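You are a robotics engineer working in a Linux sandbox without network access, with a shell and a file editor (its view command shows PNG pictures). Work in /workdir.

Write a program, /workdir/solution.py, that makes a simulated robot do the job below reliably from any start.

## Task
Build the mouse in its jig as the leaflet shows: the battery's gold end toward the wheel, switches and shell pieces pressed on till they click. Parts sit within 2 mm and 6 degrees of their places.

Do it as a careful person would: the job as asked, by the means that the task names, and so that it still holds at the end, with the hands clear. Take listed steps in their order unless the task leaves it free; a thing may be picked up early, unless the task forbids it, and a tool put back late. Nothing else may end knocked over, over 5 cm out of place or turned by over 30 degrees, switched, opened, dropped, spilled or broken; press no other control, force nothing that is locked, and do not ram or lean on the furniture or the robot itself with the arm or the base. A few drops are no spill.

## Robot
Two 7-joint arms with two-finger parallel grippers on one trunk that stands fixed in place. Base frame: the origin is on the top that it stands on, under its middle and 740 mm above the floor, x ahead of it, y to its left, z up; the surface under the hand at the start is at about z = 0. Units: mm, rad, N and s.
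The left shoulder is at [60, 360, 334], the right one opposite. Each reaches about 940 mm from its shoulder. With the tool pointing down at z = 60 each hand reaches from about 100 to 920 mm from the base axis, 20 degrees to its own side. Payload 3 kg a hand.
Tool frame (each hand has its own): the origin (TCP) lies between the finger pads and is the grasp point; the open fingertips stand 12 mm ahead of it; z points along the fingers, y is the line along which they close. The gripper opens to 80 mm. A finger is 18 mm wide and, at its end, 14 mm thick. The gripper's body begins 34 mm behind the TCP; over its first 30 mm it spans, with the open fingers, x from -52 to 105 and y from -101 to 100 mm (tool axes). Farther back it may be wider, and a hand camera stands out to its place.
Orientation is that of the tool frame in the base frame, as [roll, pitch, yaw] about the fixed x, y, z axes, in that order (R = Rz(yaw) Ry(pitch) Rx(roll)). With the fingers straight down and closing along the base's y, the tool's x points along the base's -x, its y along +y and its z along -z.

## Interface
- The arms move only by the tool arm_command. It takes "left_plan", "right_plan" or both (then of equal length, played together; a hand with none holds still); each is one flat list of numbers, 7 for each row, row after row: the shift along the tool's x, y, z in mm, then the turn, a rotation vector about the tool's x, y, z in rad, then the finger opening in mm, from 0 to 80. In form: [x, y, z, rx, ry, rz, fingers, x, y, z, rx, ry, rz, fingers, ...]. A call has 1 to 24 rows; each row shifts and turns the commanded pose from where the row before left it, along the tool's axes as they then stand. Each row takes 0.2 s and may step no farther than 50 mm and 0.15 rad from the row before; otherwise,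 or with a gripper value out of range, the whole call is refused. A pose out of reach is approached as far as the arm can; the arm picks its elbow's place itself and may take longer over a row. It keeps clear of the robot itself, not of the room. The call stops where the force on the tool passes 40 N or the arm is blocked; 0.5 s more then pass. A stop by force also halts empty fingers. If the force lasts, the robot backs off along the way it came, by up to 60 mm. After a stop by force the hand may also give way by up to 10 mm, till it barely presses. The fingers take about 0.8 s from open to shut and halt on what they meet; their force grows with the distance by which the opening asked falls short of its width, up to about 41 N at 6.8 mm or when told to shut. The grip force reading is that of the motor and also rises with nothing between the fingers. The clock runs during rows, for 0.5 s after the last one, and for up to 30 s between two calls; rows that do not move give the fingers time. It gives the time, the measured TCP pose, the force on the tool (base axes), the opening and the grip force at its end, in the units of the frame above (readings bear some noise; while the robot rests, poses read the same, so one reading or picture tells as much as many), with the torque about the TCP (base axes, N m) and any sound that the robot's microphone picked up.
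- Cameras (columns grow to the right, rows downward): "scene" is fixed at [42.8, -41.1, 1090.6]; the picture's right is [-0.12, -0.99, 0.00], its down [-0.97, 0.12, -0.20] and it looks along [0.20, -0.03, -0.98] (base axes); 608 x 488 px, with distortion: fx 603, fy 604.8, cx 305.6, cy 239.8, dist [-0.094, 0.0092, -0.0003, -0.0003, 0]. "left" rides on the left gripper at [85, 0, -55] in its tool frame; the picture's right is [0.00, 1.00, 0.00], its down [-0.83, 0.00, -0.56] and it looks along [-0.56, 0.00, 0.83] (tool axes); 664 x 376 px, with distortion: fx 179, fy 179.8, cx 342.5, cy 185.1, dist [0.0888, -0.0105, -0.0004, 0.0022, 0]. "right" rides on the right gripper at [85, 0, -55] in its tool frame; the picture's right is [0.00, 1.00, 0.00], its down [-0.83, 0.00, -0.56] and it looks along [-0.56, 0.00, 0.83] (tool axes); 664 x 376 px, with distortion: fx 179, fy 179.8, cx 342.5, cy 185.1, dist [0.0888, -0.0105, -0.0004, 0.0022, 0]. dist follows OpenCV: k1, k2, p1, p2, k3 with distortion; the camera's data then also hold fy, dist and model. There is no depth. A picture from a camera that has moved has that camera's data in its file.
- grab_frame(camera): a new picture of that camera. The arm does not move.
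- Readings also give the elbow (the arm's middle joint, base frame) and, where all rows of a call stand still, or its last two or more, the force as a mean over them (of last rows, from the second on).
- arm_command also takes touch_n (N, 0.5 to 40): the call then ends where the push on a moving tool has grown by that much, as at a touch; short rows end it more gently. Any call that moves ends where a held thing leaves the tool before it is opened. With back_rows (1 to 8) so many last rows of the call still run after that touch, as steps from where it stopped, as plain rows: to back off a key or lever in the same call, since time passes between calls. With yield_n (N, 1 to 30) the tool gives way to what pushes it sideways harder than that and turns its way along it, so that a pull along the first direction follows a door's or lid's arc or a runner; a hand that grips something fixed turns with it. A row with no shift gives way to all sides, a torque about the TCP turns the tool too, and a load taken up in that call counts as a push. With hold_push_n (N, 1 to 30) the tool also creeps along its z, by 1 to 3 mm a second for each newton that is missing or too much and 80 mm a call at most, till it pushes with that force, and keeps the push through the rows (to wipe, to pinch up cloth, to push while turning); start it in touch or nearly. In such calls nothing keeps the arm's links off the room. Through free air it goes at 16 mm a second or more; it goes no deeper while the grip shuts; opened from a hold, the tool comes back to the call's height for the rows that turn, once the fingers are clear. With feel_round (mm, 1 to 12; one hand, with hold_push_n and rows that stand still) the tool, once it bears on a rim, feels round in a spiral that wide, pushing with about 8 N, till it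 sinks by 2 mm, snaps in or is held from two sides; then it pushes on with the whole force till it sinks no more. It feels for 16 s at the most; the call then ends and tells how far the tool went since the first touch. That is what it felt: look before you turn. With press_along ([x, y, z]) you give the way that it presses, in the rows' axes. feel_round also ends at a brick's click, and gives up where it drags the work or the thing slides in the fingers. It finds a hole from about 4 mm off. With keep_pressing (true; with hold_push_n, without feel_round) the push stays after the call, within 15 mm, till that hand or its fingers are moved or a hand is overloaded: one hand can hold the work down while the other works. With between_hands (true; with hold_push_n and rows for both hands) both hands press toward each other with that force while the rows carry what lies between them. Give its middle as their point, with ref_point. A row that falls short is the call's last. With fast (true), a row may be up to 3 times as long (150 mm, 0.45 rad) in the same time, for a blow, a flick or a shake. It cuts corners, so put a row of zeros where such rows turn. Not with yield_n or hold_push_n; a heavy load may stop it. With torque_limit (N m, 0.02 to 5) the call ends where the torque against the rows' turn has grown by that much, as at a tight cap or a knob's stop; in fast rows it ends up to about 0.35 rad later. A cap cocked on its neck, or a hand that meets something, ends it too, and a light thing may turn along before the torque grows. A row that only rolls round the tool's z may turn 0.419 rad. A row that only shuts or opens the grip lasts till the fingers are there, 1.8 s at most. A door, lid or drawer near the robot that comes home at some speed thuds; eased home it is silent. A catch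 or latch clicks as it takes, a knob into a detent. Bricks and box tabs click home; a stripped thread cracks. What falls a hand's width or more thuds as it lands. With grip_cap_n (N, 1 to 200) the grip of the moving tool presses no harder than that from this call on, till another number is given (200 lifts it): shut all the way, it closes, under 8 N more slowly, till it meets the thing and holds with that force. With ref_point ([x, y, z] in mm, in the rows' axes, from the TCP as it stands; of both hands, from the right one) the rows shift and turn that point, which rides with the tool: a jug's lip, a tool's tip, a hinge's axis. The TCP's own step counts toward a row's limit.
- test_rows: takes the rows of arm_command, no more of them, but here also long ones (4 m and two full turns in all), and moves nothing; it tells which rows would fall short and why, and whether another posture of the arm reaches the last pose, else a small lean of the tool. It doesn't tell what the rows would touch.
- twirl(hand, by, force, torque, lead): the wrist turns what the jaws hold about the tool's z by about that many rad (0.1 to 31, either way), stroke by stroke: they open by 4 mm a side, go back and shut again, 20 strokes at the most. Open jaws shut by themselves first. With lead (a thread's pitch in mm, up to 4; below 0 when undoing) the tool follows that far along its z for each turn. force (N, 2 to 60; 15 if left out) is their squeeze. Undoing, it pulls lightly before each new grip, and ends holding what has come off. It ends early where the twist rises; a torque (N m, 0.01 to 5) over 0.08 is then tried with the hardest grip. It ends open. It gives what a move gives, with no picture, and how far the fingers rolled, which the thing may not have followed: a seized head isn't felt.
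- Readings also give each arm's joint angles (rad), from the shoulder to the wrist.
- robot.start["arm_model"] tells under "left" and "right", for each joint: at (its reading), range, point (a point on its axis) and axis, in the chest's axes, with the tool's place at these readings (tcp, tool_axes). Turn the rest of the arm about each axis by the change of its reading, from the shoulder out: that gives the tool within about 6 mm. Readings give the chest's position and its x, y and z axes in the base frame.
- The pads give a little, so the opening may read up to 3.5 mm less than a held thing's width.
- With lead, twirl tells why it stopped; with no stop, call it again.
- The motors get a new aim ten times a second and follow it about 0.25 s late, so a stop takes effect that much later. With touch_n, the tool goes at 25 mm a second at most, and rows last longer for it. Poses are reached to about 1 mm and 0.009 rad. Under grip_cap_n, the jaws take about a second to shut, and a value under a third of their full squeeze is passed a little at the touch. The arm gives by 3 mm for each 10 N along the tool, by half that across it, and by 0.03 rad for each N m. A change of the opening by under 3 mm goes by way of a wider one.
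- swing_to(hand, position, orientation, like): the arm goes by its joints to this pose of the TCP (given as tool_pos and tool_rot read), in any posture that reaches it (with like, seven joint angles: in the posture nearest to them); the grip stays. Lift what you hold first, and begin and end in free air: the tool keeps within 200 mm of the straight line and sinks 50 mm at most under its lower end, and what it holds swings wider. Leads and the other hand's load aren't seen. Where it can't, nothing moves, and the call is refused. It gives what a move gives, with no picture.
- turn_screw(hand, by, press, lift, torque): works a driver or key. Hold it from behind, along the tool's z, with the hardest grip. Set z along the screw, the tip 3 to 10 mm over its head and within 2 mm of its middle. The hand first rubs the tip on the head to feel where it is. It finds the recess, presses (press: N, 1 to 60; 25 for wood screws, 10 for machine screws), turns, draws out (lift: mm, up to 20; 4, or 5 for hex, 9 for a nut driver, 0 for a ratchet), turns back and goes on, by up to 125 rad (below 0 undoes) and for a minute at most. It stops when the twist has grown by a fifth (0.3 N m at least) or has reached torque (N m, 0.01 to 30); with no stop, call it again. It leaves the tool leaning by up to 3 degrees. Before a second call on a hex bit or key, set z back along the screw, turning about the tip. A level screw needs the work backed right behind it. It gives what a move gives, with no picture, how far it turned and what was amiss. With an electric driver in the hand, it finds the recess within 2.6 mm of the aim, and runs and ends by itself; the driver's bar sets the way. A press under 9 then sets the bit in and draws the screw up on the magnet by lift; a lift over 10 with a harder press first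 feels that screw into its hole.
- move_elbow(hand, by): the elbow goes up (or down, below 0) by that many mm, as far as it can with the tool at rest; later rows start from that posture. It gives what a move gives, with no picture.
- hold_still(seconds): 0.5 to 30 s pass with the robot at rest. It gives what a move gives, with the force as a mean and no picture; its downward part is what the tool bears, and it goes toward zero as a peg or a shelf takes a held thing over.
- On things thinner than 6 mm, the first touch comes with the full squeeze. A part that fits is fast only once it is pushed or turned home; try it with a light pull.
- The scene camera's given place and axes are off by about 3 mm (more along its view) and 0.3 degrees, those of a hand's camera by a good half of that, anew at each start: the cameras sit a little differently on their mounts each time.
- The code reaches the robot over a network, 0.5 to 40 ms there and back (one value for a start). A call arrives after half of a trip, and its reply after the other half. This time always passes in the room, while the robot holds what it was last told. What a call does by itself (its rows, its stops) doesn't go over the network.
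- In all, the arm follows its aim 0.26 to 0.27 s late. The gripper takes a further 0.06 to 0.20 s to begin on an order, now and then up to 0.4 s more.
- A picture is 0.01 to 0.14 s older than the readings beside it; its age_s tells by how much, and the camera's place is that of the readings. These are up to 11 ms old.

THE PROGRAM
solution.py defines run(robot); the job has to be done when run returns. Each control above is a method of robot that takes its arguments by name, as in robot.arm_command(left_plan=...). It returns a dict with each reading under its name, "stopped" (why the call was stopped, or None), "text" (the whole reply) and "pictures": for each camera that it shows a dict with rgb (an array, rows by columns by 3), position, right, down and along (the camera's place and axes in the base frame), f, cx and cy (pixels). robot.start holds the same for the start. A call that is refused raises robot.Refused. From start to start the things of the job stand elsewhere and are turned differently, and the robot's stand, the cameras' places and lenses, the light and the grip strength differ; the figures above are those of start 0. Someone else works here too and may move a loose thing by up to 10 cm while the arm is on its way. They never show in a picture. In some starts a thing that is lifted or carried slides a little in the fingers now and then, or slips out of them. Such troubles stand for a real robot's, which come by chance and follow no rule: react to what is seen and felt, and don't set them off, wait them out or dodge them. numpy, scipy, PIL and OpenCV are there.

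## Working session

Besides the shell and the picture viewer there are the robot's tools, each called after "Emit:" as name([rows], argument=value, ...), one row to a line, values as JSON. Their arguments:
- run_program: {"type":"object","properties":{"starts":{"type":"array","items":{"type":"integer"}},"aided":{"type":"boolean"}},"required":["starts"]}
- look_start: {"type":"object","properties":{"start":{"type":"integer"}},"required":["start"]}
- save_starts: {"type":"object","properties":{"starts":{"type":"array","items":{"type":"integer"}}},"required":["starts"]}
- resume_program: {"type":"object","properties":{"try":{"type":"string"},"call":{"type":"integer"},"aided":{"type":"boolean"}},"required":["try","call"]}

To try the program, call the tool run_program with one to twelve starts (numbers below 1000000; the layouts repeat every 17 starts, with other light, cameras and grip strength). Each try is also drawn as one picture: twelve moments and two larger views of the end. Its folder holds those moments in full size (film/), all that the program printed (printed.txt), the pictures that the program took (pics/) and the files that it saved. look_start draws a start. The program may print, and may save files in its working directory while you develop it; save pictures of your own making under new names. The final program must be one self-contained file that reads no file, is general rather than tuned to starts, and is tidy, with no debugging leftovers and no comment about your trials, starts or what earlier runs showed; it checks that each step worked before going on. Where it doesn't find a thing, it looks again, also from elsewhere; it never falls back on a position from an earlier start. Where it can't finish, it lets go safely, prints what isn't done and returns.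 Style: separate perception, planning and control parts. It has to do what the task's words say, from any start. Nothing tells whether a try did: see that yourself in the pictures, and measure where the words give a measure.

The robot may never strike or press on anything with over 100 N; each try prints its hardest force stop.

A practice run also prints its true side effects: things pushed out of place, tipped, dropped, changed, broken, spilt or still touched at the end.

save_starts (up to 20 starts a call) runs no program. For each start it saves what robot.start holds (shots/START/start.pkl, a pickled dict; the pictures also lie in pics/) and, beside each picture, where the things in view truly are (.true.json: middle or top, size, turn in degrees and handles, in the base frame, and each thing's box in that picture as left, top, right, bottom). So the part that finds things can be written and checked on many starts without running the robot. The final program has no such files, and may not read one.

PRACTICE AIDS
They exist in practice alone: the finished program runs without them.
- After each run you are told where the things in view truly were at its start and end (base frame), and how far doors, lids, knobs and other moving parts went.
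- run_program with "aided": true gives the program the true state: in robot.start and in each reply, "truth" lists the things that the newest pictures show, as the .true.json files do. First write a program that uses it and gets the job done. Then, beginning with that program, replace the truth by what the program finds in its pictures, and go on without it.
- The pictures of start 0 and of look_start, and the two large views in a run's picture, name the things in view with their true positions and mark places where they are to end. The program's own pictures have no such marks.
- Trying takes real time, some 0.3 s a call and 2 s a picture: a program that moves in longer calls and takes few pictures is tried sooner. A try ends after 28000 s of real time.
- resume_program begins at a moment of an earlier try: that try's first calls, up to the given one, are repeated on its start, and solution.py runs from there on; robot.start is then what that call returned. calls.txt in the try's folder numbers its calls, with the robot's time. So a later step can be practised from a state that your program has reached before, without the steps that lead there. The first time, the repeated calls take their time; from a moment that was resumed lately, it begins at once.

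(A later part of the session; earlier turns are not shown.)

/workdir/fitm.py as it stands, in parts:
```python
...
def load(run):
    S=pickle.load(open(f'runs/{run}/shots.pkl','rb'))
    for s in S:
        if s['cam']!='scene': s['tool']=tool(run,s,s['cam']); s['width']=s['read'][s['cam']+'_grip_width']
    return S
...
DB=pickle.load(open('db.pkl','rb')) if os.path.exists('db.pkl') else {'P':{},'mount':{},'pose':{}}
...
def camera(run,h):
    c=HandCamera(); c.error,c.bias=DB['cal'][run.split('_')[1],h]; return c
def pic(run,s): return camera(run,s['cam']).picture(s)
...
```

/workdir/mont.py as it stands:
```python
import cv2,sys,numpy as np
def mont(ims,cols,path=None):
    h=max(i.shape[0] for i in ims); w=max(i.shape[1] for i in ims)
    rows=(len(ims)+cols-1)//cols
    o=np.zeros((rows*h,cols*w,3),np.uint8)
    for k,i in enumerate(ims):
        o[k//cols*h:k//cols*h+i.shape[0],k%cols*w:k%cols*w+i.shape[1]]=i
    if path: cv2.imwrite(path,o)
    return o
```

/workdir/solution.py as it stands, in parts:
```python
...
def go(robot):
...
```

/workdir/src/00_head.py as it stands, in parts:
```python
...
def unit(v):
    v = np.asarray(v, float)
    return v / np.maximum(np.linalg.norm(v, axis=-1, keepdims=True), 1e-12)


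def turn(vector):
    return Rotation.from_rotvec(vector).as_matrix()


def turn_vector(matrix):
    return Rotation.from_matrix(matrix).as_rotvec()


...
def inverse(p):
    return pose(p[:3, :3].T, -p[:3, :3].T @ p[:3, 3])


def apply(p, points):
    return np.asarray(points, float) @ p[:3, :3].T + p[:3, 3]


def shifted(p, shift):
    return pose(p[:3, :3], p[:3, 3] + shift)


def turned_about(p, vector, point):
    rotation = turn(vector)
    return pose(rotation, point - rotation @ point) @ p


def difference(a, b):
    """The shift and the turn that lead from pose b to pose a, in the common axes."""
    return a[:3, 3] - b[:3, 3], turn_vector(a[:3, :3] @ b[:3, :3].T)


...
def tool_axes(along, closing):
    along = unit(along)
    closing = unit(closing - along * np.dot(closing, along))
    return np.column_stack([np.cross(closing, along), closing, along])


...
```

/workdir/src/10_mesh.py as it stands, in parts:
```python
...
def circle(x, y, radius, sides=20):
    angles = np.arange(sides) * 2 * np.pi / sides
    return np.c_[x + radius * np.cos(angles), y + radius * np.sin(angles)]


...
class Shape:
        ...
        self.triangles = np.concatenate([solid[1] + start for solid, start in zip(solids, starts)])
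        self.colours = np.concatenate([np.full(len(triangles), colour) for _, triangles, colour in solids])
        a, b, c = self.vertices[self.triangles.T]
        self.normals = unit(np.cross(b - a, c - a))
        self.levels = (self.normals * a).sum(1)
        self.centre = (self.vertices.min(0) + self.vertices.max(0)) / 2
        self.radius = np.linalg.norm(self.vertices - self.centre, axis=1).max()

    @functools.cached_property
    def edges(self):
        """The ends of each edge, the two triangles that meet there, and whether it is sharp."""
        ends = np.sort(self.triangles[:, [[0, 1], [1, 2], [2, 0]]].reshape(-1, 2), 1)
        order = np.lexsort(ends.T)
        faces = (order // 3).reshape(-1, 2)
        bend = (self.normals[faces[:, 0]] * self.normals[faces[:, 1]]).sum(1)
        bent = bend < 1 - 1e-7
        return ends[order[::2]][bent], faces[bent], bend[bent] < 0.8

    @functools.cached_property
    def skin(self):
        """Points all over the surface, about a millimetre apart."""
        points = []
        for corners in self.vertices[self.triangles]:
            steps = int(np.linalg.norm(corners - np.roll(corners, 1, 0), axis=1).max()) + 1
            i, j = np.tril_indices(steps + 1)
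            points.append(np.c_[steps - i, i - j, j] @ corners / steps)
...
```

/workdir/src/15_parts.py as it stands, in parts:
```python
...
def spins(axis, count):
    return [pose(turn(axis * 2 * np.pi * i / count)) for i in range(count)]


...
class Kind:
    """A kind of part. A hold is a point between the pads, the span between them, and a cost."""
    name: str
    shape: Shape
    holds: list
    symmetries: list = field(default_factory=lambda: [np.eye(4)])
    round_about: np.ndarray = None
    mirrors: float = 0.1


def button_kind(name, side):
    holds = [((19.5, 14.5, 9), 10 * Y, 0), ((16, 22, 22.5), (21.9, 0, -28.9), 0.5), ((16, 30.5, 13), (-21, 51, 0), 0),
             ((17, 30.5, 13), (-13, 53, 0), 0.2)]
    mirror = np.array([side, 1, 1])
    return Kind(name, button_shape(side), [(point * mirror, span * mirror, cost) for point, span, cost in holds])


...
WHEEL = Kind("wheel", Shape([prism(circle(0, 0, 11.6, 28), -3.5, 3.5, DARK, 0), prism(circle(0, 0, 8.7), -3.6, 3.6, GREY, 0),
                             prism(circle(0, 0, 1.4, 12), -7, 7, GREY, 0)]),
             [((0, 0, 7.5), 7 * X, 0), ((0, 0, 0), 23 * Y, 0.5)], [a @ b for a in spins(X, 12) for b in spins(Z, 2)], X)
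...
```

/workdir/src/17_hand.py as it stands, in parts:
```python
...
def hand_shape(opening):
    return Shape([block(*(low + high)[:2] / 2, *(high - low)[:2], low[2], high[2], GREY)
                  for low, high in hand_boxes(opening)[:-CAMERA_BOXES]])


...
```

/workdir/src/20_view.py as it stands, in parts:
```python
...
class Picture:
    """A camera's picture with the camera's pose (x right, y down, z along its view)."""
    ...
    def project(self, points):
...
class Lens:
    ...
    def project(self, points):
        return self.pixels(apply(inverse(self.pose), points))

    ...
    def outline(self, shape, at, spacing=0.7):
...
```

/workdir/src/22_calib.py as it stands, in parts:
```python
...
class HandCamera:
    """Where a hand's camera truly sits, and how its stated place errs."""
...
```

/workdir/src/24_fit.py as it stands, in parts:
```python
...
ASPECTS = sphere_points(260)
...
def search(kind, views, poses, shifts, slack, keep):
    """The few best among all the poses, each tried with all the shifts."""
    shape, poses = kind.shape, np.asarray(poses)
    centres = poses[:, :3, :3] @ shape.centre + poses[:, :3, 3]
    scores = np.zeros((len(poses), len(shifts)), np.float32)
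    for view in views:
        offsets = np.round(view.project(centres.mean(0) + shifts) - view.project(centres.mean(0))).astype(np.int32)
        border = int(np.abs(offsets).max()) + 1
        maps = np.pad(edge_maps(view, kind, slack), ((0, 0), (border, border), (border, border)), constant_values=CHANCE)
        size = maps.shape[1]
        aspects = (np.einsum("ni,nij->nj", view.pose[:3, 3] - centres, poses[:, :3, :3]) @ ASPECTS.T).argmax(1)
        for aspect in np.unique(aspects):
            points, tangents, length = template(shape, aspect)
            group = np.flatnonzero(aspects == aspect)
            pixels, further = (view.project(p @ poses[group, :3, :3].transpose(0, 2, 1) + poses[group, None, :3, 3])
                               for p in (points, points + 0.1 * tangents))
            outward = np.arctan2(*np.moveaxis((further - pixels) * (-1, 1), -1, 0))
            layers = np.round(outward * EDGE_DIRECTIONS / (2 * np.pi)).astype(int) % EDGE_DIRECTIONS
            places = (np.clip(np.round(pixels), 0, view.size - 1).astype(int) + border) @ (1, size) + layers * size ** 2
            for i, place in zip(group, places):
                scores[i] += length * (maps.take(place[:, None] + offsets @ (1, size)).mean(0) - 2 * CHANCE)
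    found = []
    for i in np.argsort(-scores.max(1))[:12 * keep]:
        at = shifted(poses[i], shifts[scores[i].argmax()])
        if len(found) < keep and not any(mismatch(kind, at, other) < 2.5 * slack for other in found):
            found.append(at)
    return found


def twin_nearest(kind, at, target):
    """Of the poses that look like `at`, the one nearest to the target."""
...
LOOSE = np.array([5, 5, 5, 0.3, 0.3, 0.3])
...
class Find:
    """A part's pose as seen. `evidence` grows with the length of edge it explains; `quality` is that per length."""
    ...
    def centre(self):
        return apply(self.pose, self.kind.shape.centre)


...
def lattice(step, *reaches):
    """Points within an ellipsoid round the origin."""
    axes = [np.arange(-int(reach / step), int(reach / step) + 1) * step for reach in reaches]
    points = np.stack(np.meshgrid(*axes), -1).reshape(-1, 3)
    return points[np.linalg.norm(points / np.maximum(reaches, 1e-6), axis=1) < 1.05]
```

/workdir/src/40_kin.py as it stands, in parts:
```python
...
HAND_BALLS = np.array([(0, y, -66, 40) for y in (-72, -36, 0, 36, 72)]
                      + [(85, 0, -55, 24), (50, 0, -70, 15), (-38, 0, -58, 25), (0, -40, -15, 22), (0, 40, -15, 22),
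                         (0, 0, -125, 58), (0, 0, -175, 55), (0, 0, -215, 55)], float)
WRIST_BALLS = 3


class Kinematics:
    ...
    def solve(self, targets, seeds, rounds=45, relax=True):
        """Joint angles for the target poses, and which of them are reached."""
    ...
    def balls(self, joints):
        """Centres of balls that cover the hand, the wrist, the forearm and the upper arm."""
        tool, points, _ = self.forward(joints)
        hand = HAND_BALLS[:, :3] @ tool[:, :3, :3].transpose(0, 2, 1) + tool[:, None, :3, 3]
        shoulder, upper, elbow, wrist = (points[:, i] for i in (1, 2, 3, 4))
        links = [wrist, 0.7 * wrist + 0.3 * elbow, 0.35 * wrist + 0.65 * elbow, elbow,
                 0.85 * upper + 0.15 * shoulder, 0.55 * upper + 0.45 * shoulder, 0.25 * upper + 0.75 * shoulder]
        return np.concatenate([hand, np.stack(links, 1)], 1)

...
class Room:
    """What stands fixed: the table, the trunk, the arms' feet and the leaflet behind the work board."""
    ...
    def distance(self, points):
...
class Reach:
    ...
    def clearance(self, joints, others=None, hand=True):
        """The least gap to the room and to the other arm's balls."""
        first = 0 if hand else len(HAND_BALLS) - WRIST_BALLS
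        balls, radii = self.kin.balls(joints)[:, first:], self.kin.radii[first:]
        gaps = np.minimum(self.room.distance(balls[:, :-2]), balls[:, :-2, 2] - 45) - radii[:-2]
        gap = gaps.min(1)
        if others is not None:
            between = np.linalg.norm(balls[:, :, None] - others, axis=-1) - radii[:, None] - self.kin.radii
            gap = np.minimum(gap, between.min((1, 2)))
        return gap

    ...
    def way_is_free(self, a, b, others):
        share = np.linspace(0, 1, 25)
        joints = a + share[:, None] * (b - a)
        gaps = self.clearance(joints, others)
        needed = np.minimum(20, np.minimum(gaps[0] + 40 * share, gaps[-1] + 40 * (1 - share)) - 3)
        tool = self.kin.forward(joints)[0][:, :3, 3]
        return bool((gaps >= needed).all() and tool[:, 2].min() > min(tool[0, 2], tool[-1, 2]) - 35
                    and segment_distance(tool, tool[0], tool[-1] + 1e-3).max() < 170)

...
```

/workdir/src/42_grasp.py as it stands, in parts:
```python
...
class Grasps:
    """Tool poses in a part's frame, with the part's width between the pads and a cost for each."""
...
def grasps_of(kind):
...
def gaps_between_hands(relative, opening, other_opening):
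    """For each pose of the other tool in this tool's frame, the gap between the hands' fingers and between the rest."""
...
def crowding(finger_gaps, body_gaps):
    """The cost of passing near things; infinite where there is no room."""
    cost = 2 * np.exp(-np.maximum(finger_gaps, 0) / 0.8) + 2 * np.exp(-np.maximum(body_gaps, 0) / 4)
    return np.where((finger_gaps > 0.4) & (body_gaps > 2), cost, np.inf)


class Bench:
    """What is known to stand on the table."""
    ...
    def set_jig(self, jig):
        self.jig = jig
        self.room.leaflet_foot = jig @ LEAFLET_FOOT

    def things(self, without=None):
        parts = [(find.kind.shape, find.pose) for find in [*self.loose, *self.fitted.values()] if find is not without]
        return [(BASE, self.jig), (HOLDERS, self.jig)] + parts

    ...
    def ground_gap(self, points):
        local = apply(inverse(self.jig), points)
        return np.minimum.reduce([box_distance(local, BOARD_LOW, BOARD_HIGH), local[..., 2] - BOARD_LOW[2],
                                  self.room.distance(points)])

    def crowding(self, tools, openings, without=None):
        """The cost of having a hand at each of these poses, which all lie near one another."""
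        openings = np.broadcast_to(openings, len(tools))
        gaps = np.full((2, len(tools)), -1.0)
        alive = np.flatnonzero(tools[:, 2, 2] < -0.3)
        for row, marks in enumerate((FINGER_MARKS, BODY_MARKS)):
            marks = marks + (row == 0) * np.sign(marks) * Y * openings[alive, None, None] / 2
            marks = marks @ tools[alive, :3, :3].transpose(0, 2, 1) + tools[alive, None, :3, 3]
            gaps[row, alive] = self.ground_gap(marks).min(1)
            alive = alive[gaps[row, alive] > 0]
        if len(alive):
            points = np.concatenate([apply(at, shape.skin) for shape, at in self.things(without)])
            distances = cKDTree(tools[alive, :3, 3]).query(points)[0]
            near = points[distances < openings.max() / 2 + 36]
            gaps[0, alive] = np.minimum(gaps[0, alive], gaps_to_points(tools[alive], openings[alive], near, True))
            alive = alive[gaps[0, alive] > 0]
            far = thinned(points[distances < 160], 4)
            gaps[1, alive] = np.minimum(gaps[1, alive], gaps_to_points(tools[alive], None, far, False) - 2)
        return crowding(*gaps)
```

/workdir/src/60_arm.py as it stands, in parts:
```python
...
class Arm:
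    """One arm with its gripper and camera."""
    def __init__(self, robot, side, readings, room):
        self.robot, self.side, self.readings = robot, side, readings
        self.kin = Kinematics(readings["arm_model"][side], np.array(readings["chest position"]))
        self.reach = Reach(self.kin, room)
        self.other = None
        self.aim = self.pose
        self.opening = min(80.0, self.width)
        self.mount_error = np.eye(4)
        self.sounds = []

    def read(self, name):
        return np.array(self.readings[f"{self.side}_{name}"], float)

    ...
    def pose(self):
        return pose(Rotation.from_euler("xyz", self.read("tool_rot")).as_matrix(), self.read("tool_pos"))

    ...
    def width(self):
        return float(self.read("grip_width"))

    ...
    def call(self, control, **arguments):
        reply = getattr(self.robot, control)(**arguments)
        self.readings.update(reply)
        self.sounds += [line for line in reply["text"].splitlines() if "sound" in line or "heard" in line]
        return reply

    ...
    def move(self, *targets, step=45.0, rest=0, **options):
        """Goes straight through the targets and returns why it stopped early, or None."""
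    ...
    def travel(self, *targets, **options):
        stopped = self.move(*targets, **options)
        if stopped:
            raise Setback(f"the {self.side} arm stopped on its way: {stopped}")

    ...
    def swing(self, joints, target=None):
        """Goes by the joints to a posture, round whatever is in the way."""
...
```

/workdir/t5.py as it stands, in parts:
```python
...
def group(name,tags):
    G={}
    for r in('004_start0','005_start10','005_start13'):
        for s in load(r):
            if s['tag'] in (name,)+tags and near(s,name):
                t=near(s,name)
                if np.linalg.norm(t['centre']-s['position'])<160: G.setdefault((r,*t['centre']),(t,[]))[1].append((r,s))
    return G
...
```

```bash
cd /workdir && cat > src/44_plan.py <<'E'
CARRY_HEIGHT = 110.0
RELEASE = 4.0
PASSING_COST = 2.0


@dataclass(eq=False)
class Approach:
    """How an arm comes to a tool pose: it swings to `posture`, then goes straight along `path`."""
    arm: object
    posture: np.ndarray
    path: list
    cost: float
    width: float = 0.0
    opening: float = 0.0
    grasp: np.ndarray = None


def backed(tool, distance):
    return shifted(tool, -distance * tool[:3, 2])


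def raised(tool, height=CARRY_HEIGHT):
    return shifted(tool, Z * max(height - tool[2, 3], 0))


def way_to_grasp(tool):
    return [raised(backed(tool, 40)), backed(tool, 40), tool]


def way_to_seat(tool):
    return [raised(tool), shifted(tool, 30 * Z), tool]


def leaning(tools):
    return 2.5 * (1 + tools[..., 2, 2])


def cheapest(options):
    best = min(options, key=lambda option: option.cost, default=None)
    return best if best and np.isfinite(best.cost) else None


def least(costs, count):
    order = np.argsort(costs)[:count]
    return order[np.isfinite(costs[order])]


class Planner:
    """Chooses grasps, passes between the hands, and places to look from."""

    def __init__(self, bench, arms):
        self.bench, self.arms = bench, arms
        self.random = np.random.default_rng(1)
        self.seat_grasps = functools.cache(self.seat_grasps)

    @staticmethod
    def approaches(arm, paths, costs, others=None):
        if not len(paths):
            return []
        postures, strains = arm.reach.postures([path[::-1] for path in paths], others, arm.joints)
        return [Approach(arm, track[-1], path, cost + strain)
                for track, path, cost, strain in zip(postures, paths, costs, strains)]

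    def hand_clearance(self, tools):
        """How far the hand stays from the room and from a safe height over all loose parts."""
        balls = HAND_BALLS[:, :3] @ tools[:, :3, :3].transpose(0, 2, 1) + tools[:, None, :3, 3]
        return (np.minimum(self.bench.room.distance(balls), balls[..., 2] - LOOSE_TOP) - HAND_BALLS[:, 3]).min(1)

    def seat_grasps(self, step):
        """For each arm, the grasps with which it can set the part in its place."""
        grasps, twins = grasps_of(step.kind), np.array(step.kind.symmetries)
        tools = (self.bench.jig @ shifted(step.goal, Z * step.drop) @ twins[:, None] @ grasps.poses).reshape(-1, 4, 4)
        number = np.tile(np.arange(len(grasps.costs)), len(twins))
        costs = self.bench.crowding(tools, grasps.widths[number] + RELEASE, self.bench.loose)
        costs += grasps.costs[number] + leaning(tools)
        chosen, result = least(costs, 90), {}
        for arm in self.arms:
            best = np.full(len(grasps.costs), np.inf)
            options = self.approaches(arm, [way_to_seat(tool) for tool in tools[chosen]], costs[chosen])
            np.minimum.at(best, number[chosen], [option.cost for option in options])
            result[arm] = Grasps(grasps.poses, grasps.widths, best)
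        return result

    def pick_options(self, find):
        """All free ways to grasp a loose part: tool poses, numbers of the grasps, openings and costs."""
        grasps, twins = grasps_of(find.kind), np.array(find.kind.symmetries)
        tools = (find.pose @ twins[:, None] @ grasps.poses).reshape(-1, 4, 4)
        number = np.tile(np.arange(len(grasps.costs)), len(twins))
        openings = grasps.widths[number] + RELEASE
        costs = self.bench.crowding(tools, openings, [find]) + 0.4
        free = np.flatnonzero(np.isfinite(costs))
        wide = self.bench.crowding(tools[free], openings[free] + RELEASE, [find])
        openings[free] += RELEASE * (wide < costs[free])
        costs = np.minimum(wide, costs[free]) + grasps.costs[number[free]] + 0.6 * leaning(tools[free])
        return tools[free], number[free], openings[free], costs

    def picks(self, arm, find, options, extra, count):
        tools, number, openings, costs = options
        grasps, chosen = grasps_of(find.kind), least(costs + extra, count)
        found = self.approaches(arm, [way_to_grasp(tool) for tool in tools[chosen]], (costs + extra)[chosen])
        for approach, i in zip(found, chosen):
            approach.width, approach.opening = grasps.widths[number[i]], openings[i]
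            approach.grasp = inverse(find.pose) @ tools[i]
        return [approach for approach in found if np.isfinite(approach.cost)]

    def pick(self, find, step):
        """The best way to pick a part up so that it can be seated, at once or by the other hand."""
        options, seats = self.pick_options(find), self.seat_grasps(step)
        found = [pick for arm in self.arms for pick in self.picks(arm, find, options, seats[arm].costs[options[1]], 30)]
        if not found or cheapest(found).cost > 5:
            for arm in self.arms:
                for pick in self.picks(arm, find, options, 0, 70):
                    pick.cost += PASSING_COST + self.takings(arm, pick.grasp, pick.width, step).costs.min(initial=12)
                    found.append(pick)
        return cheapest(found)

    def takings(self, giver, grasp, width, step):
        """The grasps with which the other hand can take a held part over and then seat it."""
        seats, twins = self.seat_grasps(step)[giver.other], np.array(step.kind.symmetries)
        seats = seats[least(seats.costs, max(12, 160 // len(twins)))]
        poses = (twins[:, None] @ seats.poses).reshape(-1, 4, 4)
        widths, costs = np.tile(seats.widths, len(twins)), np.tile(seats.costs, len(twins))
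        for taken in np.unique(widths):
            fingers, rest = gaps_between_hands(inverse(grasp) @ poses[widths == taken], width + RELEASE, taken + 1.5 * RELEASE)
            costs[widths == taken] += crowding(fingers - 0.4, rest)
        return Grasps(poses, widths, costs)

    def seating(self, arm, held, step):
        """How the arm brings a part that it holds to where it may be let go."""
        goal = self.bench.jig @ shifted(step.goal, Z * step.drop)
        tools = goal @ np.array(step.kind.symmetries) @ inverse(held)
        costs = self.bench.crowding(tools, arm.width + RELEASE) + leaning(tools)
        chosen = least(costs, 12)
        return cheapest(self.approaches(arm, [way_to_seat(tool) for tool in tools[chosen]], costs[chosen]))

    def meeting(self, giver, held, step):
        """Where the hands meet to pass a part on: the giver's approach and the taker's, or None."""
        takings, taker = self.takings(giver, inverse(held), giver.width, step), giver.other
        for i in least(takings.costs, 6):
            parts = np.tile(np.eye(4), (4000, 1, 1))
            parts[:, :3, :3] = Rotation.random(len(parts), self.random).as_matrix()
            places = self.random.uniform((70, 20, 75), (130, 140, 150), (len(parts), 3))
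            places[::2, 0] *= -1
            parts[:, :3, 3] = apply(self.bench.jig, places)
            tools, costs = {giver: parts @ inverse(held), taker: parts @ takings.poses[i]}, 0.006 * places[:, 2]
            for arm, tool in tools.items():
                room = np.minimum(self.hand_clearance(tool), self.hand_clearance(tool @ pose(None, -100 * Z)))
                easy = unit((0.25, -np.sign(arm.kin.shoulder[1]), -1))
                costs += np.where(room > 15, 1 - tool[:, :3, 2] @ easy, np.inf)
            chosen = least(costs, 40)
            pairs = zip(*(self.approaches(arm, [[backed(t, 100), backed(t, 40), t] for t in tool[chosen]], costs[chosen] / 4)
                          for arm, tool in tools.items()))
            for give, take in sorted(pairs, key=lambda pair: pair[0].cost + pair[1].cost):
                if give.cost + take.cost < 4:
                    take.width, take.opening, take.grasp = takings.widths[i], takings.widths[i] + 1.5 * RELEASE, takings.poses[i]
                    return give, take
        return None

    def viewpoint(self, arms, target, distance, merit):
        """How to bring a camera to look at the target; `merit` gives a cost for each direction from the target."""
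        directions = ASPECTS[ASPECTS[:, 2] > 0.2]
        prices = merit(directions)
        cameras = np.array([pose(tool_axes(-d, np.cross(d, Z)), target + distance * d) for d in directions])
        aims = np.array([pose(turn(X * up) @ turn(Y * aside)) for up, aside in ((-0.3, 0), (-0.3, 0.55), (-0.3, -0.55), (0.05, 0))])
        tools = (cameras[:, None, None] @ np.array(spins(Z, 12))[:, None] @ aims @ inverse(CAMERA_MOUNT)).reshape(-1, 4, 4)
        costs = np.repeat(prices, 12 * len(aims)) + np.tile([0, 0.1, 0.1, 0.15], 12 * len(cameras)) + 0.2 * leaning(tools)
        costs[self.hand_clearance(tools) < 14] = np.inf
        found = []
        for arm in arms:
            own = costs + 0.1 * np.linalg.norm(turn_vector(tools[:, :3, :3] @ arm.pose[:3, :3].T), axis=1)
            chosen = least(own, 900)
            gaps = gaps_between_hands(inverse(arm.other.pose) @ tools[chosen], arm.other.width + 20, arm.width)
            chosen = chosen[np.minimum(*gaps) > 15]
            for batch in (chosen[:16], chosen[16:200:4], chosen[200::10]):
                paths = [[backed(tool, 50), tool] for tool in tools[batch]]
                best = cheapest(self.approaches(arm, paths, own[batch], arm.other.balls))
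                if best:
                    found.append(best)
                    if best.cost < own[batch[-1]] + 0.6:
                        break
        return cheapest(found)
E
python - <<'E'
s=open('/workdir/src/42_grasp.py').read()
s=s.replace("def things(self, without=None)","def things(self, without=())").replace("if find is not without]","if find not in without]").replace("openings, without=None)","openings, without=())")
open('/workdir/src/42_grasp.py','w').write(s)
s=open('/workdir/src/40_kin.py').read()
s=s.replace("WRIST_BALLS = 3\n","WRIST_BALLS = 3\nLOOSE_TOP = 48.0\n").replace("2] - 45)","2] - LOOSE_TOP)").replace("tool[:, 2].min() > min(tool[0, 2], tool[-1, 2]) - 35","tool[:, 2].min() > 0.88 * min(tool[0, 2], tool[-1, 2])")
open('/workdir/src/40_kin.py','w').write(s)
s=open('/workdir/src/60_arm.py').read()
s=s.replace("        self.mount_error = np.eye(4)\n","        self.camera = HandCamera()\n        self.held = None\n")
s+='''
    def follow(self, approach, stages=None):
        self.swing(approach.posture, approach.path[0])
        if approach.path[1:stages]:
            self.travel(*approach.path[1:stages], rest=1)

    def glide(self, target):
        """Goes a short way by the joints, which ends more exactly than a straight move."""
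        joints = self.kin.solve(target, [self.joints], 8, relax=False)[0][0]
        reply = self.call("swing_to", hand=self.side, position=target[:3, 3].tolist(), like=joints.tolist(),
                          orientation=Rotation.from_matrix(target[:3, :3]).as_euler("xyz").tolist())
        self.aim = self.pose if reply["stopped"] else target.copy()

    def shot(self):
        data = self.robot.grab_frame(camera=self.side)["pictures"][self.side]
        return {**data, "tool": self.pose, "hands": {arm.side: (hand_shape(arm.width), arm.pose) for arm in (self, self.other)}}

    def picture(self):
        return self.camera.picture(self.shot())
'''
open('/workdir/src/60_arm.py','w').write(s)
E
cat > lib.py <<'E'
"""dev: loads all src parts into one namespace"""
import os
for _v in('OMP_NUM_THREADS','OPENBLAS_NUM_THREADS'): os.environ[_v]='1'
import glob as _g, pickle, time, sys
for _f in sorted(_g.glob('/workdir/src/*.py')):
    exec(compile(open(_f).read(),_f,'exec'),globals())
np.set_printoptions(precision=2,suppress=True,linewidth=170)
from mont import mont
MR=turn(-Z*np.pi/2)
LOG=None
class Logged:
    """wraps the robot, logs all calls"""
    def __init__(s,robot):
        global LOG; LOG=s
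        s._r=robot; s.start=robot.start; s.Refused=robot.Refused; s.n=0; s.truth={}; s.f=open('log.pkl','wb'); s.t0=time.time(); s.fits=0
        pickle.dump({k:v for k,v in s.start.items() if k!='pictures'},open('start.pkl','wb'))
    def __getattr__(s,name):
        def f(**kw):
            t=time.time(); r=getattr(s._r,name)(**kw); s.n+=1
            pickle.dump((name,kw,{k:v for k,v in r.items() if k!='pictures'},time.time()-t),s.f); s.f.flush()
            s.last=r
            return r
        return f
def read_log(run):
    f=open(f'/workdir/runs/{run}/log.pkl','rb'); o=[]
    try:
        while 1: o.append(pickle.load(f))
    except EOFError: return o
def overlay(v,shape,T,px=360,g=.7,edges=True):
    k=px/v.size; im=cv2.resize((255*(np.clip(v.rgb,0,255)/255)**g).astype(np.uint8)[...,::-1],(px,px),interpolation=cv2.INTER_CUBIC).copy()
    if edges:
        o=v.outline(shape,T,max(.5,5/k/v.scale))
        for p in (o.pixels+.5)*k-.5: cv2.circle(im,tuple(np.int32(p*16)),8,(0,255,255),-1,cv2.LINE_AA,4)
    return im
def make_arms(robot):
    rd=dict(robot.start)
    room=Room([np.array(rd['arm_model'][h]['point'][0])+rd['chest position'] for h in('left','right')])
    L,R=[Arm(robot,h,rd,room) for h in('left','right')]; L.other=R; R.other=L
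    return L,R,room
TRUE={'sensor lens':LENS,'mouse circuit board':CIRCUIT,'red microswitch':SWITCH,'scroll wheel':WHEEL,'mouse battery':BATTERY,'steel weight':WEIGHT,'orange speed key':KEY,'nose strip':NOSE,'left mouse button':LEFT_BUTTON,'right mouse button':RIGHT_BUTTON,'teal palm cover':COVER}
def pstr(T): return f'{T[:3,3].round(2)} {np.degrees(turn_vector(T[:3,:3])).round(1)}'
def dstr(a,b,p=np.zeros(3)): return f'{(apply(a,p)-apply(b,p)).round(2)} {np.degrees(difference(a,b)[1]).round(1)}'
def pack(p):
    q=Picture.__new__(Picture); q.__dict__.update(p.__dict__); q.rgb=cv2.imencode('.png',p.rgb.astype(np.uint8))[1]; q.open=None; return q
def unpack(q):
    q.rgb=cv2.imdecode(q.rgb,1).astype(np.float32); q.open=np.ones(q.rgb.shape[:2],np.float32); return q
E
sed -i 's/^DARK,GREY,LIGHT.*/LIGHT=STEEL/' mdl.py
cat > t9.py <<'E'
from fitm import *
st=pickle.load(open('shots/10/start.pkl','rb'))
class R: start=st
L,R_,room=make_arms(R)
for a in(L,R_):
    T=pose(DOWN, a.kin.shoulder * (1, 1, 0) + (300, np.sign(a.kin.shoulder[1]) * 110, 330))
    a.readings[a.side+'_joint angles']=a.reach.postures([[T]])[0][0,0]; a.readings[a.side+'_tool_pos']=T[:3,3]
B=Bench(room); B.set_jig(pose(turn(-Z*np.pi/2),(250,-35,12))); P=Planner(B,[L,R_])
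names={'lens':LENS,'switch':SWITCH,'weight':WEIGHT,'battery':BATTERY,'wheel':WHEEL,'key':KEY,'pcb':CIRCUIT,'nose':NOSE,'cover':COVER,'button':RIGHT_BUTTON,'buttonL':LEFT_BUTTON}
for key,T in DB['pose'].items():
    if key[0] in names and (key[1][0]=='005_start10' or key[0]=='buttonL'): B.loose.append(Find(names[key[0]],shifted(T,Z*6.9) if key[0]=='weight' else T))
for step in STEPS:
    k=step.kind; f=[f for f in B.loose if f.kind is k][0]; t=time.time()
    v=P.viewpoint([L,R_],f.centre,100,lambda d:1-d[:,2]); t1=time.time()
    p=P.pick(f,step); print(k.name,v.arm.side,round(v.cost,2),round(t1-t,1),'|',p and (p.arm.side,round(p.cost,2),p.width.round(1),apply(p.grasp,12*Z),p.grasp[:3,2],p.path[-1][:3,2]),round(time.time()-t1,1))
    p.arm.readings[p.arm.side+'_grip_width']=p.width
    if not P.seating(p.arm,inverse(p.grasp),step):
        t=time.time(); m=P.meeting(p.arm,inverse(p.grasp),step)
        print('    meet',m and (round(m[0].cost,2),round(m[1].cost,2),m[0].path[-1][:3,3],m[0].path[-1][:3,2],m[1].path[-1][:3,2],apply(m[1].grasp,12*Z),m[1].grasp[:3,2]),round(time.time()-t,1))
    B.fitted[step]=Find(k,B.jig@step.goal)
E
python t9.py | sed 's/np.float64//g; s/array//g'
```

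```text
lens right 0.33 0.2 | ('right', (3.39), (4.8), ([ 5.96, -0.  , 11.51]), ([ 0.26, -0.  , -0.97]), ([ 0.24, -0.09, -0.97])) 1.5
circuit board right 0.27 0.2 | ('right', (1.74), (14.3), ([-0. , 39.6,  8. ]), ([-0.,  0., -1.]), ([ 0., -0., -1.])) 1.1
switch right 0.37 0.2 | ('left', (2.71), (12.7), ([-5.5,  0. ,  4.1]), ([-0., -0., -1.]), ([-0., -0., -1.])) 1.6
switch right 0.37 0.2 | ('left', (2.69), (12.7), ([5.5, 0. , 4.1]), ([-0., -0., -1.]), ([-0., -0., -1.])) 1.4
wheel right 0.27 0.2 | ('right', (1.41), (7.2), ([-0.,  0.,  5.]), ([-0.,  0., -1.]), ([ 0.,  0., -1.])) 3.1
battery left 0.3 0.2 | ('left', (1.54), (14.0), ([-0. ,  0. , -2.5]), ([ 0.,  0., -1.]), ([-0., -0., -1.])) 3.2
weight left 0.33 0.2 | ('left', (2.52), (10.9), ([ 0. , -0. ,  2.9]), ([ 0.,  0., -1.]), ([-0.,  0., -1.])) 5.2
weight left 0.33 0.2 | ('left', (2.48), (10.9), ([ 0. , -0. ,  2.9]), ([ 0.,  0., -1.]), ([-0.,  0., -1.])) 4.9
speed key left 0.41 0.2 | ('left', (16.15), (16.3), ([ 2.5 , -4.49, 31.58]), ([1., 0., 0.]), ([-0.02, -0.09, -1.  ])) 1.2
    meet None 0.0
nose strip left 0.43 0.2 | ('left', (4.31), (9.4), ([ 0. , 50.6,  4.5]), ([ 0., -1.,  0.]), ([ 0.04,  0.02, -1.  ])) 1.3
    meet ((0.35), (0.33), ([376.25, -94.26, 164.29]), ([-0.01, -0.64, -0.77]), ([-0.46,  0.68, -0.57]), ([ 0., 56., 19.]), ([ 0.,  0., -1.])) 0.3
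left button right 0.32 0.2 | ('right', (15.35), (55.1), ([-20.72,  31.55,  14.04]), ([-0.94,  0.23,  0.26]), ([ 0.09,  0.05, -1.  ])) 1.0
    meet None 0.0
right button left 0.3 0.1 | ('left', (4.14), (10.0), ([21.91, 14.5 ,  9.65]), ([ 0.97, -0.  ,  0.26]), ([-0.04,  0.14, -0.99])) 1.0
    meet ((0.45), (0.38), ([396.29,  73.1 , 124.27]), ([-0.03, -0.76, -0.64]), ([ 0.04,  0.82, -0.57]), ([21.13, 32.49, 10.5 ]), ([ 0.,  0., -1.])) 0.3
palm cover left 0.22 0.2 | ('left', (1.42), (55.5), ([-0.  , -3.35, 10.59]), ([-0.  ,  0.26, -0.97]), ([ 0.19, -0.31, -0.93])) 0.9
```

```bash
cd /workdir && python - <<'E'
s=open('/workdir/src/44_plan.py').read()
a=s.index('        if not found or cheapest(found).cost > 5'); b=s.index('        return cheapest(found)\n\n    def takings')
s=s[:a]+'''        if not found or cheapest(found).cost > 5:
            grasps, numbers = grasps_of(find.kind), list(dict.fromkeys(options[1][np.argsort(options[3])]))
            for arm in self.arms:
                onward = np.full(len(grasps.costs), DEAD_END)
                for i in numbers[:260]:
                    onward[i] = self.takings(arm, grasps.poses[i], grasps.widths[i], step).costs.min(initial=DEAD_END)
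                found += self.picks(arm, find, options, PASSING_COST + onward[options[1]], 40)
'''+s[b:]
s=s.replace("PASSING_COST = 2.0\n","PASSING_COST = 2.0\nDEAD_END = 12.0\n").replace("max(12, 160 // len(twins))","max(8, 80 // len(twins))")
open('/workdir/src/44_plan.py','w').write(s)
E
sed -i 's/^for step in STEPS:/for step in STEPS[:8]: B.fitted[step]=Find(step.kind,B.jig@step.goal)\nfor step in STEPS[8:]:/' t9.py
python t9.py | sed 's/np.float64//g; s/array//g'
```

```text
speed key left 0.41 0.2 | ('left', (16.15), (16.3), ([ 2.5 , -4.49, 31.58]), ([1., 0., 0.]), ([-0.02, -0.09, -1.  ])) 2.1
    meet None 0.0
nose strip left 0.43 0.2 | ('left', (4.31), (9.4), ([ 0. , 50.6,  4.5]), ([ 0., -1.,  0.]), ([ 0.04,  0.02, -1.  ])) 1.3
    meet ((0.35), (0.33), ([376.25, -94.26, 164.29]), ([-0.01, -0.64, -0.77]), ([-0.46,  0.68, -0.57]), ([ 0., 56., 19.]), ([ 0.,  0., -1.])) 0.4
left button right 0.32 0.1 | ('right', (15.35), (55.1), ([-20.72,  31.55,  14.04]), ([-0.94,  0.23,  0.26]), ([ 0.09,  0.05, -1.  ])) 1.0
    meet None 0.0
right button left 0.3 0.2 | ('left', (4.14), (10.0), ([21.91, 14.5 ,  9.65]), ([ 0.97, -0.  ,  0.26]), ([-0.04,  0.14, -0.99])) 1.1
    meet ((0.45), (0.38), ([396.29,  73.1 , 124.27]), ([-0.03, -0.76, -0.64]), ([ 0.04,  0.82, -0.57]), ([21.13, 32.49, 10.5 ]), ([ 0.,  0., -1.])) 0.3
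palm cover left 0.22 0.2 | ('left', (1.42), (55.5), ([-0.  , -3.35, 10.59]), ([-0.  ,  0.26, -0.97]), ([ 0.19, -0.31, -0.93])) 1.0
```

```bash
cd /workdir && cat >> t9.py <<'E'
print([(f.kind.name,f.centre.round()) for f in B.loose])
for k,step in((KEY,STEPS[8]),(LEFT_BUTTON,STEPS[10])):
    f=[f for f in B.loose if f.kind is k][0]; o=P.pick_options(f); G=grasps_of(k); print(len(o[1]),apply(f.pose,k.shape.vertices)[:,2].min())
    for i in np.argsort(o[3])[:40:2]:
        g=o[1][i]; print(o[3][i].round(2),G.widths[g].round(1),apply(G.poses[g],12*Z),G.poses[g][:3,2],P.takings(L,G.poses[g],G.widths[g],step).costs.min())
E
python t9.py | tail -n +10| sed 's/np.float64//g; s/array//g'
```

```text
[('lens', ([305., 186.,  20.])), ('switch', ([398.,  87.,  17.])), ('weight', ([ 255., -208.,   19.])), ('battery', ([ 404., -127.,   19.])), ('wheel', ([255.,  50.,  26.])), ('speed key', ([345., -63.,  16.])), ('circuit board', ([363., 220.,  22.])), ('nose strip', ([ 305., -324.,   16.])), ('palm cover', ([410., -25.,  28.])), ('right button', ([ 359., -200.,   20.])), ('left button', ([346., 220.,  20.]))]
4 12.12008833979831
2.21 16.3 [ 2.5  -4.49 31.58] [1. 0. 0.] inf
2.36 16.3 [ 2.5 -5.  26.1] [1. 0. 0.] inf
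38 12.50922146692762
1.21 55.1 [-20.72  31.55  14.04] [-0.94  0.23  0.26] inf
1.38 55.1 [-19.07  31.15  14.25] [-0.84  0.21  0.5 ] inf
1.49 55.1 [-22.1   31.89   8.72] [-0.94  0.23  0.26] inf
1.66 55.1 [-19.31  31.21  13.65] [-0.94  0.23  0.26] inf
1.68 55.1 [-17.66  30.8   19.76] [-0.84  0.21  0.5 ] inf
1.75 55.1 [-19.34  31.21  19.35] [-0.94  0.23  0.26] inf
1.89 55.1 [-20.33  31.46  15.  ] [-0.84  0.21  0.5 ] inf
1.91 55.1 [-20.7   31.55   8.33] [-0.94  0.23  0.26] inf
1.95 55.1 [-16.4   30.49  19.01] [-0.84  0.21  0.5 ] inf
1.97 55.1 [-15.94  30.38  19.72] [-0.69  0.17  0.71] inf
2.06 55.1 [-14.91  30.13  18.66] [-0.69  0.17  0.71] inf
2.09 55.1 [-20.85  31.58   7.5 ] [-0.97  0.24 -0.  ] inf
2.17 55.1 [-21.74  31.8    9.49] [-0.84  0.21  0.5 ] inf
2.21 55.1 [-13.56  29.79  17.92] [-0.49  0.12  0.87] inf
2.28 55.1 [-19.4   31.23  13.  ] [-0.97  0.24 -0.  ] inf
2.29 55.1 [-14.28  29.97  19.21] [-0.49  0.12  0.87] inf
2.3 55.1 [-17.93  30.87  18.96] [-0.94  0.23  0.26] inf
2.96 55.1 [-17.93  30.87   7.04] [-0.94  0.23 -0.26] inf
3.12 55.1 [-17.66  30.8    6.24] [-0.84  0.21 -0.5 ] inf
```

```bash
cd /workdir && python - <<'E'
s=open('/workdir/src/42_grasp.py').read()
a=s.index('    def crowding(self'); b=s.index('        if len(alive):')
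s=s[:a]+'''    def finger_height(self, tools, openings):
        marks = FINGER_MARKS + np.sign(FINGER_MARKS) * Y * np.reshape(openings, (-1, 1, 1)) / 2
        return self.ground_gap(apply_each(tools, marks)).min(1)

    def crowding(self, tools, openings, without=()):
        """The cost of having a hand at each of these poses, which lie near one another. Fingers may brush the ground."""
        openings = np.broadcast_to(openings, len(tools))
        gaps = np.full((2, len(tools)), -1.0)
        alive = np.flatnonzero(tools[:, 2, 2] < -0.3)
        gaps[0, alive] = self.finger_height(tools[alive], openings[alive]) + 1.0
        alive = alive[gaps[0, alive] > 0]
        gaps[1, alive] = self.ground_gap(apply_each(tools[alive], BODY_MARKS)).min(1)
        alive = alive[gaps[1, alive] > 0]
'''+s[b:]
open('/workdir/src/42_grasp.py','w').write(s)
s=open('/workdir/src/00_head.py').read()
s=s.replace('''def shifted(''','''def apply_each(poses, points):
    return points @ poses[:, :3, :3].transpose(0, 2, 1) + poses[:, None, :3, 3]


def shifted(''')
open('/workdir/src/00_head.py','w').write(s)
for f,a,b in(('40_kin','HAND_BALLS[:, :3] @ tool[:, :3, :3].transpose(0, 2, 1) + tool[:, None, :3, 3]','apply_each(tool, HAND_BALLS[:, :3])'),('44_plan','HAND_BALLS[:, :3] @ tools[:, :3, :3].transpose(0, 2, 1) + tools[:, None, :3, 3]','apply_each(tools, HAND_BALLS[:, :3])'),
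  ('24_fit','''view.project(p @ poses[group, :3, :3].transpose(0, 2, 1) + poses[group, None, :3, 3])
                               for p''','view.project(apply_each(poses[group], p)) for p')):
    s=open(f'/workdir/src/{f}.py').read(); assert a in s; open(f'/workdir/src/{f}.py','w').write(s.replace(a,b))
s=open('/workdir/src/10_mesh.py').read()
s+='''
    @functools.cached_property
    def rests(self):
        """The directions that point up when the thing lies still on a table."""
        corners = self.vertices[self.triangles]
        volumes = np.linalg.det(corners)
        faces = ConvexHull(self.vertices - volumes @ corners.sum(1) / (4 * volumes.sum())).equations
        ups = -faces[np.argsort(-faces[:, 3].round(3), kind="stable"), :3]
        return [up for i, up in enumerate(ups) if (ups[:i] @ up < 0.93).all()]
'''
open('/workdir/src/10_mesh.py','w').write(s)
E
python - <<'E'
import sys; sys.path.insert(0,'/workdir')
from fitm import *
for k in KINDS: print(k.name,*k.shape.rests)
for key,T in DB['pose'].items():
    if key[0] in('key','nose','cover','button','buttonL'): print(key[0],T[2,:3])
E
```

```text
lens [0. 0. 1.] [-0.    0.95 -0.31] [-0.   -0.95 -0.31] [-0.97  0.   -0.26] [ 0.97  0.   -0.26] [-0. -0. -1.]
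circuit board [ 0. -0.  1.] [ 0.    0.59 -0.81] [-0.   -0.93 -0.37] [ 0.65  0.33 -0.68] [-0.65  0.33 -0.68] [ 0.  0. -1.] [ 0. -1. -0.] [1. 0. 0.] [-1.  0.  0.] [ 0.92 -0.4   0.  ] [-0.92 -0.4   0.  ] [0.89 0.46 0.  ] [-0.89  0.46 -0.  ] [-0.  1. -0.]
switch [-1. -0. -0.] [1. 0. 0.] [0. 0. 1.] [ 0.  0. -1.] [-0.45  0.   -0.89] [ 0.45  0.   -0.89] [-0.  1. -0.] [-0. -1. -0.]
wheel [1. 0. 0.] [-1.  0. -0.] [-0.   -0.94 -0.33] [0.   0.99 0.11] [ 0.   -0.53  0.85] [-0.   -0.53 -0.85] [-0.   -0.94  0.33] [-0.    0.71 -0.71] [0.   0.53 0.85]
battery [ 0.89 -0.   -0.45] [ 0.89 -0.    0.45] [-0.89  0.    0.45] [-0.16 -0.    0.99] [-0.71  0.   -0.71] [ 0.  1. -0.] [-0. -1.  0.]
weight [-0.99  0.16 -0.  ] [-0.45  0.89  0.  ] [0.89 0.45 0.  ] [ 0.71 -0.71  0.  ] [-0.71 -0.71  0.  ] [-0. -0.  1.] [-0.  0. -1.]
speed key [1.   0.01 0.06] [-1.    0.01  0.06] [-0.   -1.    0.08] [-0.    0.91  0.42] [-0.   -0.09 -1.  ] [0. 1. 0.] [-0.  0.  1.]
nose strip [-0.   -0.96 -0.26] [0.   1.   0.09] [0.93 0.35 0.13] [-0.93  0.35  0.13] [ 1.  0. -0.] [-1. -0. -0.] [-0.   -0.84  0.54] [ 0.92 -0.    0.4 ] [-0.92  0.    0.4 ] [-0.  0.  1.]
left button [ 0.85 -0.21 -0.49] [-0.91  0.21  0.36] [ 0.64 -0.06  0.77] [-0.39  0.    0.92] [-0.33  0.91  0.24] [ 0.  1. -0.] [0.   0.76 0.65]
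right button [-0.85 -0.21 -0.49] [0.91 0.21 0.36] [-0.64 -0.06  0.77] [0.39 0.   0.92] [0.33 0.91 0.24] [ 0.  1. -0.] [-0.    0.76  0.65]
palm cover [-0.02  0.16 -0.99] [0.   0.11 0.99] [ 0. -1. -0.] [ 0.   -0.55  0.84]
key [-1.    0.01  0.07]
key [-1.    0.06  0.08]
nose [ 0.03  1.   -0.03]
nose [-0.01  1.   -0.02]
cover [0.01 0.11 0.99]
cover [0.   0.12 0.99]
button [-0.94 -0.14 -0.31]
buttonL [ 0.94 -0.14 -0.3 ]
```

```bash
cd /workdir && cat >> src/24_fit.py <<'E'


def distinct_ups(kind, ups):
    """Leaves out the directions that the part's symmetry makes alike."""
    kept = []
    for up in ups:
        if kind.round_about is not None:
            along = up @ kind.round_about
            up = along * kind.round_about + np.sqrt(max(1 - along ** 2, 0)) * (X if kind.round_about[2] else Z)
        if all((np.array(kind.symmetries)[:, :3, :3] @ up @ other).max() < 0.99 for other in kept):
            kept.append(up)
    return kept


def lying(kind, up, heading, ground):
    """The pose in which the part rests over a point on the ground, with its direction `up` pointing up."""
    rotation = turn(Z * heading) @ tool_axes(up, Y if abs(up[1]) < 0.9 else X).T
    lowest = (kind.shape.vertices @ up).min()
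    return pose(rotation, ground - rotation @ kind.shape.centre * (1, 1, 0) - lowest * Z)


def find_lying(kind, pictures, ground, reach, things, any_way=False):
    """The part's pose near a point on the ground: at rest there, or else leaning in any way."""
    views = views_of(pictures, ground + Z * 0.45 * kind.shape.radius, 1.25 * kind.shape.radius + reach, things=things)
    slack = max(0.6, kind.shape.radius / 25)
    ups = distinct_ups(kind, ASPECTS if any_way else kind.rests + kind.shape.rests)
    poses = [lying(kind, up, heading, ground) for up in ups for heading in np.arange(0, 2 * np.pi, np.pi / 20)]
    shifts = lattice(1.6 * slack, reach, reach, 0)
    if any_way:
        shifts = lattice(2 * slack, reach, reach, 9)
        shifts = shifts[shifts[:, 2] > -3]
    return best_fit(kind, views, search(kind, views, poses, shifts, slack, 14 if any_way else 6))


def find_near(kind, pictures, expected, things, holder=None, reach=(4, 4, 4), sway=(0.2, 0.2, 0.2), leeway=LOOSE):
    """The part's pose near the expected one, in the base frame or in the holder's tool frame."""
    centre = apply(expected, kind.shape.centre)
    views = views_of(pictures, centre, 1.15 * kind.shape.radius + max(reach), holder, things)
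    slack = max(0.6, kind.shape.radius / 30)
    poses = [turned_about(expected, twist, centre) for twist in lattice(0.1, *sway)]
    guesses = search(kind, views, poses, lattice(1.6 * slack, *reach), slack, 4)
    find = best_fit(kind, views, [expected] + guesses, leeway)
    find.pose = twin_nearest(kind, find.pose, expected)
    return find
E
python - <<'E'
s=open('/workdir/src/15_parts.py').read()
s=s.replace("    mirrors: float = 0.1\n","    mirrors: float = 0.1\n    rests: list = field(default_factory=list)\n")
s=s.replace("for point, span, cost in holds])","for point, span, cost in holds],\n                rests=[unit((-0.94, -0.14, -0.305) * mirror)])")
open('/workdir/src/15_parts.py','w').write(s)
E
cat >> lib.py <<'E'
_best_fit=best_fit; _views_of=views_of; LASTV=None; TAG=['']
def views_of(*a,**k):
    global LASTV; LASTV=(a,k); return _views_of(*a,**k)
def best_fit(kind,views,*a,**k):
    f=_best_fit(kind,views,*a,**k); f.views=None
    global TILES
    TILES=[overlay(v,kind.shape,f.pose,300) for v in views]
    cv2.putText(TILES[0],f'{LOG.n if LOG else 0} {TAG[0]} {kind.name} e{f.evidence:.0f} q{f.quality:.2f}',(2,14),0,.45,(255,255,255))
    if LOG:
        LOG.fits+=1; os.makedirs('fit',exist_ok=True); mont(TILES,len(TILES),f'fit/{LOG.n:04d}_{LOG.fits:03d}.jpg')
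    return f
_picture=HandCamera.picture
def _pic(self,data):
    p=_picture(self,data); p.call=data.get('call')
    if LOG and p.call:
        os.makedirs('cam',exist_ok=True); pickle.dump((p.pose,data['side'],data['widths'],{k:v[1] for k,v in data['hands'].items()},{k:v for k,v in data.items() if k not in('rgb','hands')}),open(f'cam/{p.call}.pkl','wb'))
    return p
HandCamera.picture=_pic
_shot=Arm.shot
def _sh(self):
    d=_shot(self); d.update(call=LOG.n,side=self.side,widths={a.side:a.width for a in(self,self.other)}); return d
Arm.shot=_sh
def load_pic(run,call):
    T,side,w,h,d=pickle.load(open(f'/workdir/runs/{run}/cam/{call}.pkl','rb'))
    d['rgb']=cv2.imread(f'/workdir/runs/{run}/pics/{call:03d}_{side}.png')[...,::-1]; d['hands']={k:(hand_shape(w[k]),h[k]) for k in h}
    p=Picture(d,T); p.call=call; p.data=d; return p
E
cat > t9.py <<'E'
from t5 import *
import lib
o=[]
for nm,k in TRUE.items():
    for key,(t,O) in group(nm,()).items():
        P=[pic(r,s) for r,s in (O[0],O[3])]; g=np.r_[t['centre'][:2],12]+(2,-3,0); t0=time.time()
        f=find_lying(k,P,g,6,[],any_way=k is WHEEL); print(nm,(f.centre-t['centre']).round(1),round(np.degrees(np.arccos(f.pose[2,2]))),t.get('tilt'),round(f.evidence,1),round(f.quality,2),round(time.time()-t0,1)); o+=[cv2.resize(i,(200,200),interpolation=cv2.INTER_AREA) for i in lib.TILES]
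mont(o,8,'v/a.png')
E
python t9.py
```

```text
sensor lens [ 0.2  0.3 -0.6] 1 0 60.8 0.57 0.2
sensor lens [ 0.1  0.1 -0.3] 0 0 51.8 0.49 0.1
mouse circuit board [-0.4  0.3  0.8] 1 0 249.8 0.41 0.6
red microswitch [-0.3  0.4 -0. ] 2 0 37.9 0.58 0.2
scroll wheel [ 0.1  0.5 -0.2] 4 18 34.0 0.27 0.4
scroll wheel [-0.2  0.4 -0.2] 4 18 25.1 0.23 0.3
mouse battery [ 0.2  0.5 -0.2] 2 11 68.3 0.6 0.2
mouse battery [-0.2 -0.2  0.4] 4 156 46.3 0.53 0.2
steel weight [-0.1  0.1 -0.3] 1 0 22.3 0.48 0.1
steel weight [ 0.1 -0.7  0.2] 4 0 21.5 0.49 0.1
orange speed key [-0.7 -0.7  0.2] 86 86 68.2 0.63 0.3
nose strip [-0.4 -0.1 -0.3] 90 87 27.0 0.33 0.3
nose strip [0.  0.2 0.7] 91 87 35.4 0.46 0.1
left mouse button [0.4 0.2 0.7] 107 108 141.3 0.55 0.5
right mouse button [ 0.3 -0.1  0.2] 108 108 168.7 0.62 0.5
teal palm cover [-0.3  0.   0.2] 7 6 112.7 0.62 0.6
teal palm cover [-0.3  0.1  0.1] 6 6 110.9 0.67 0.4
```

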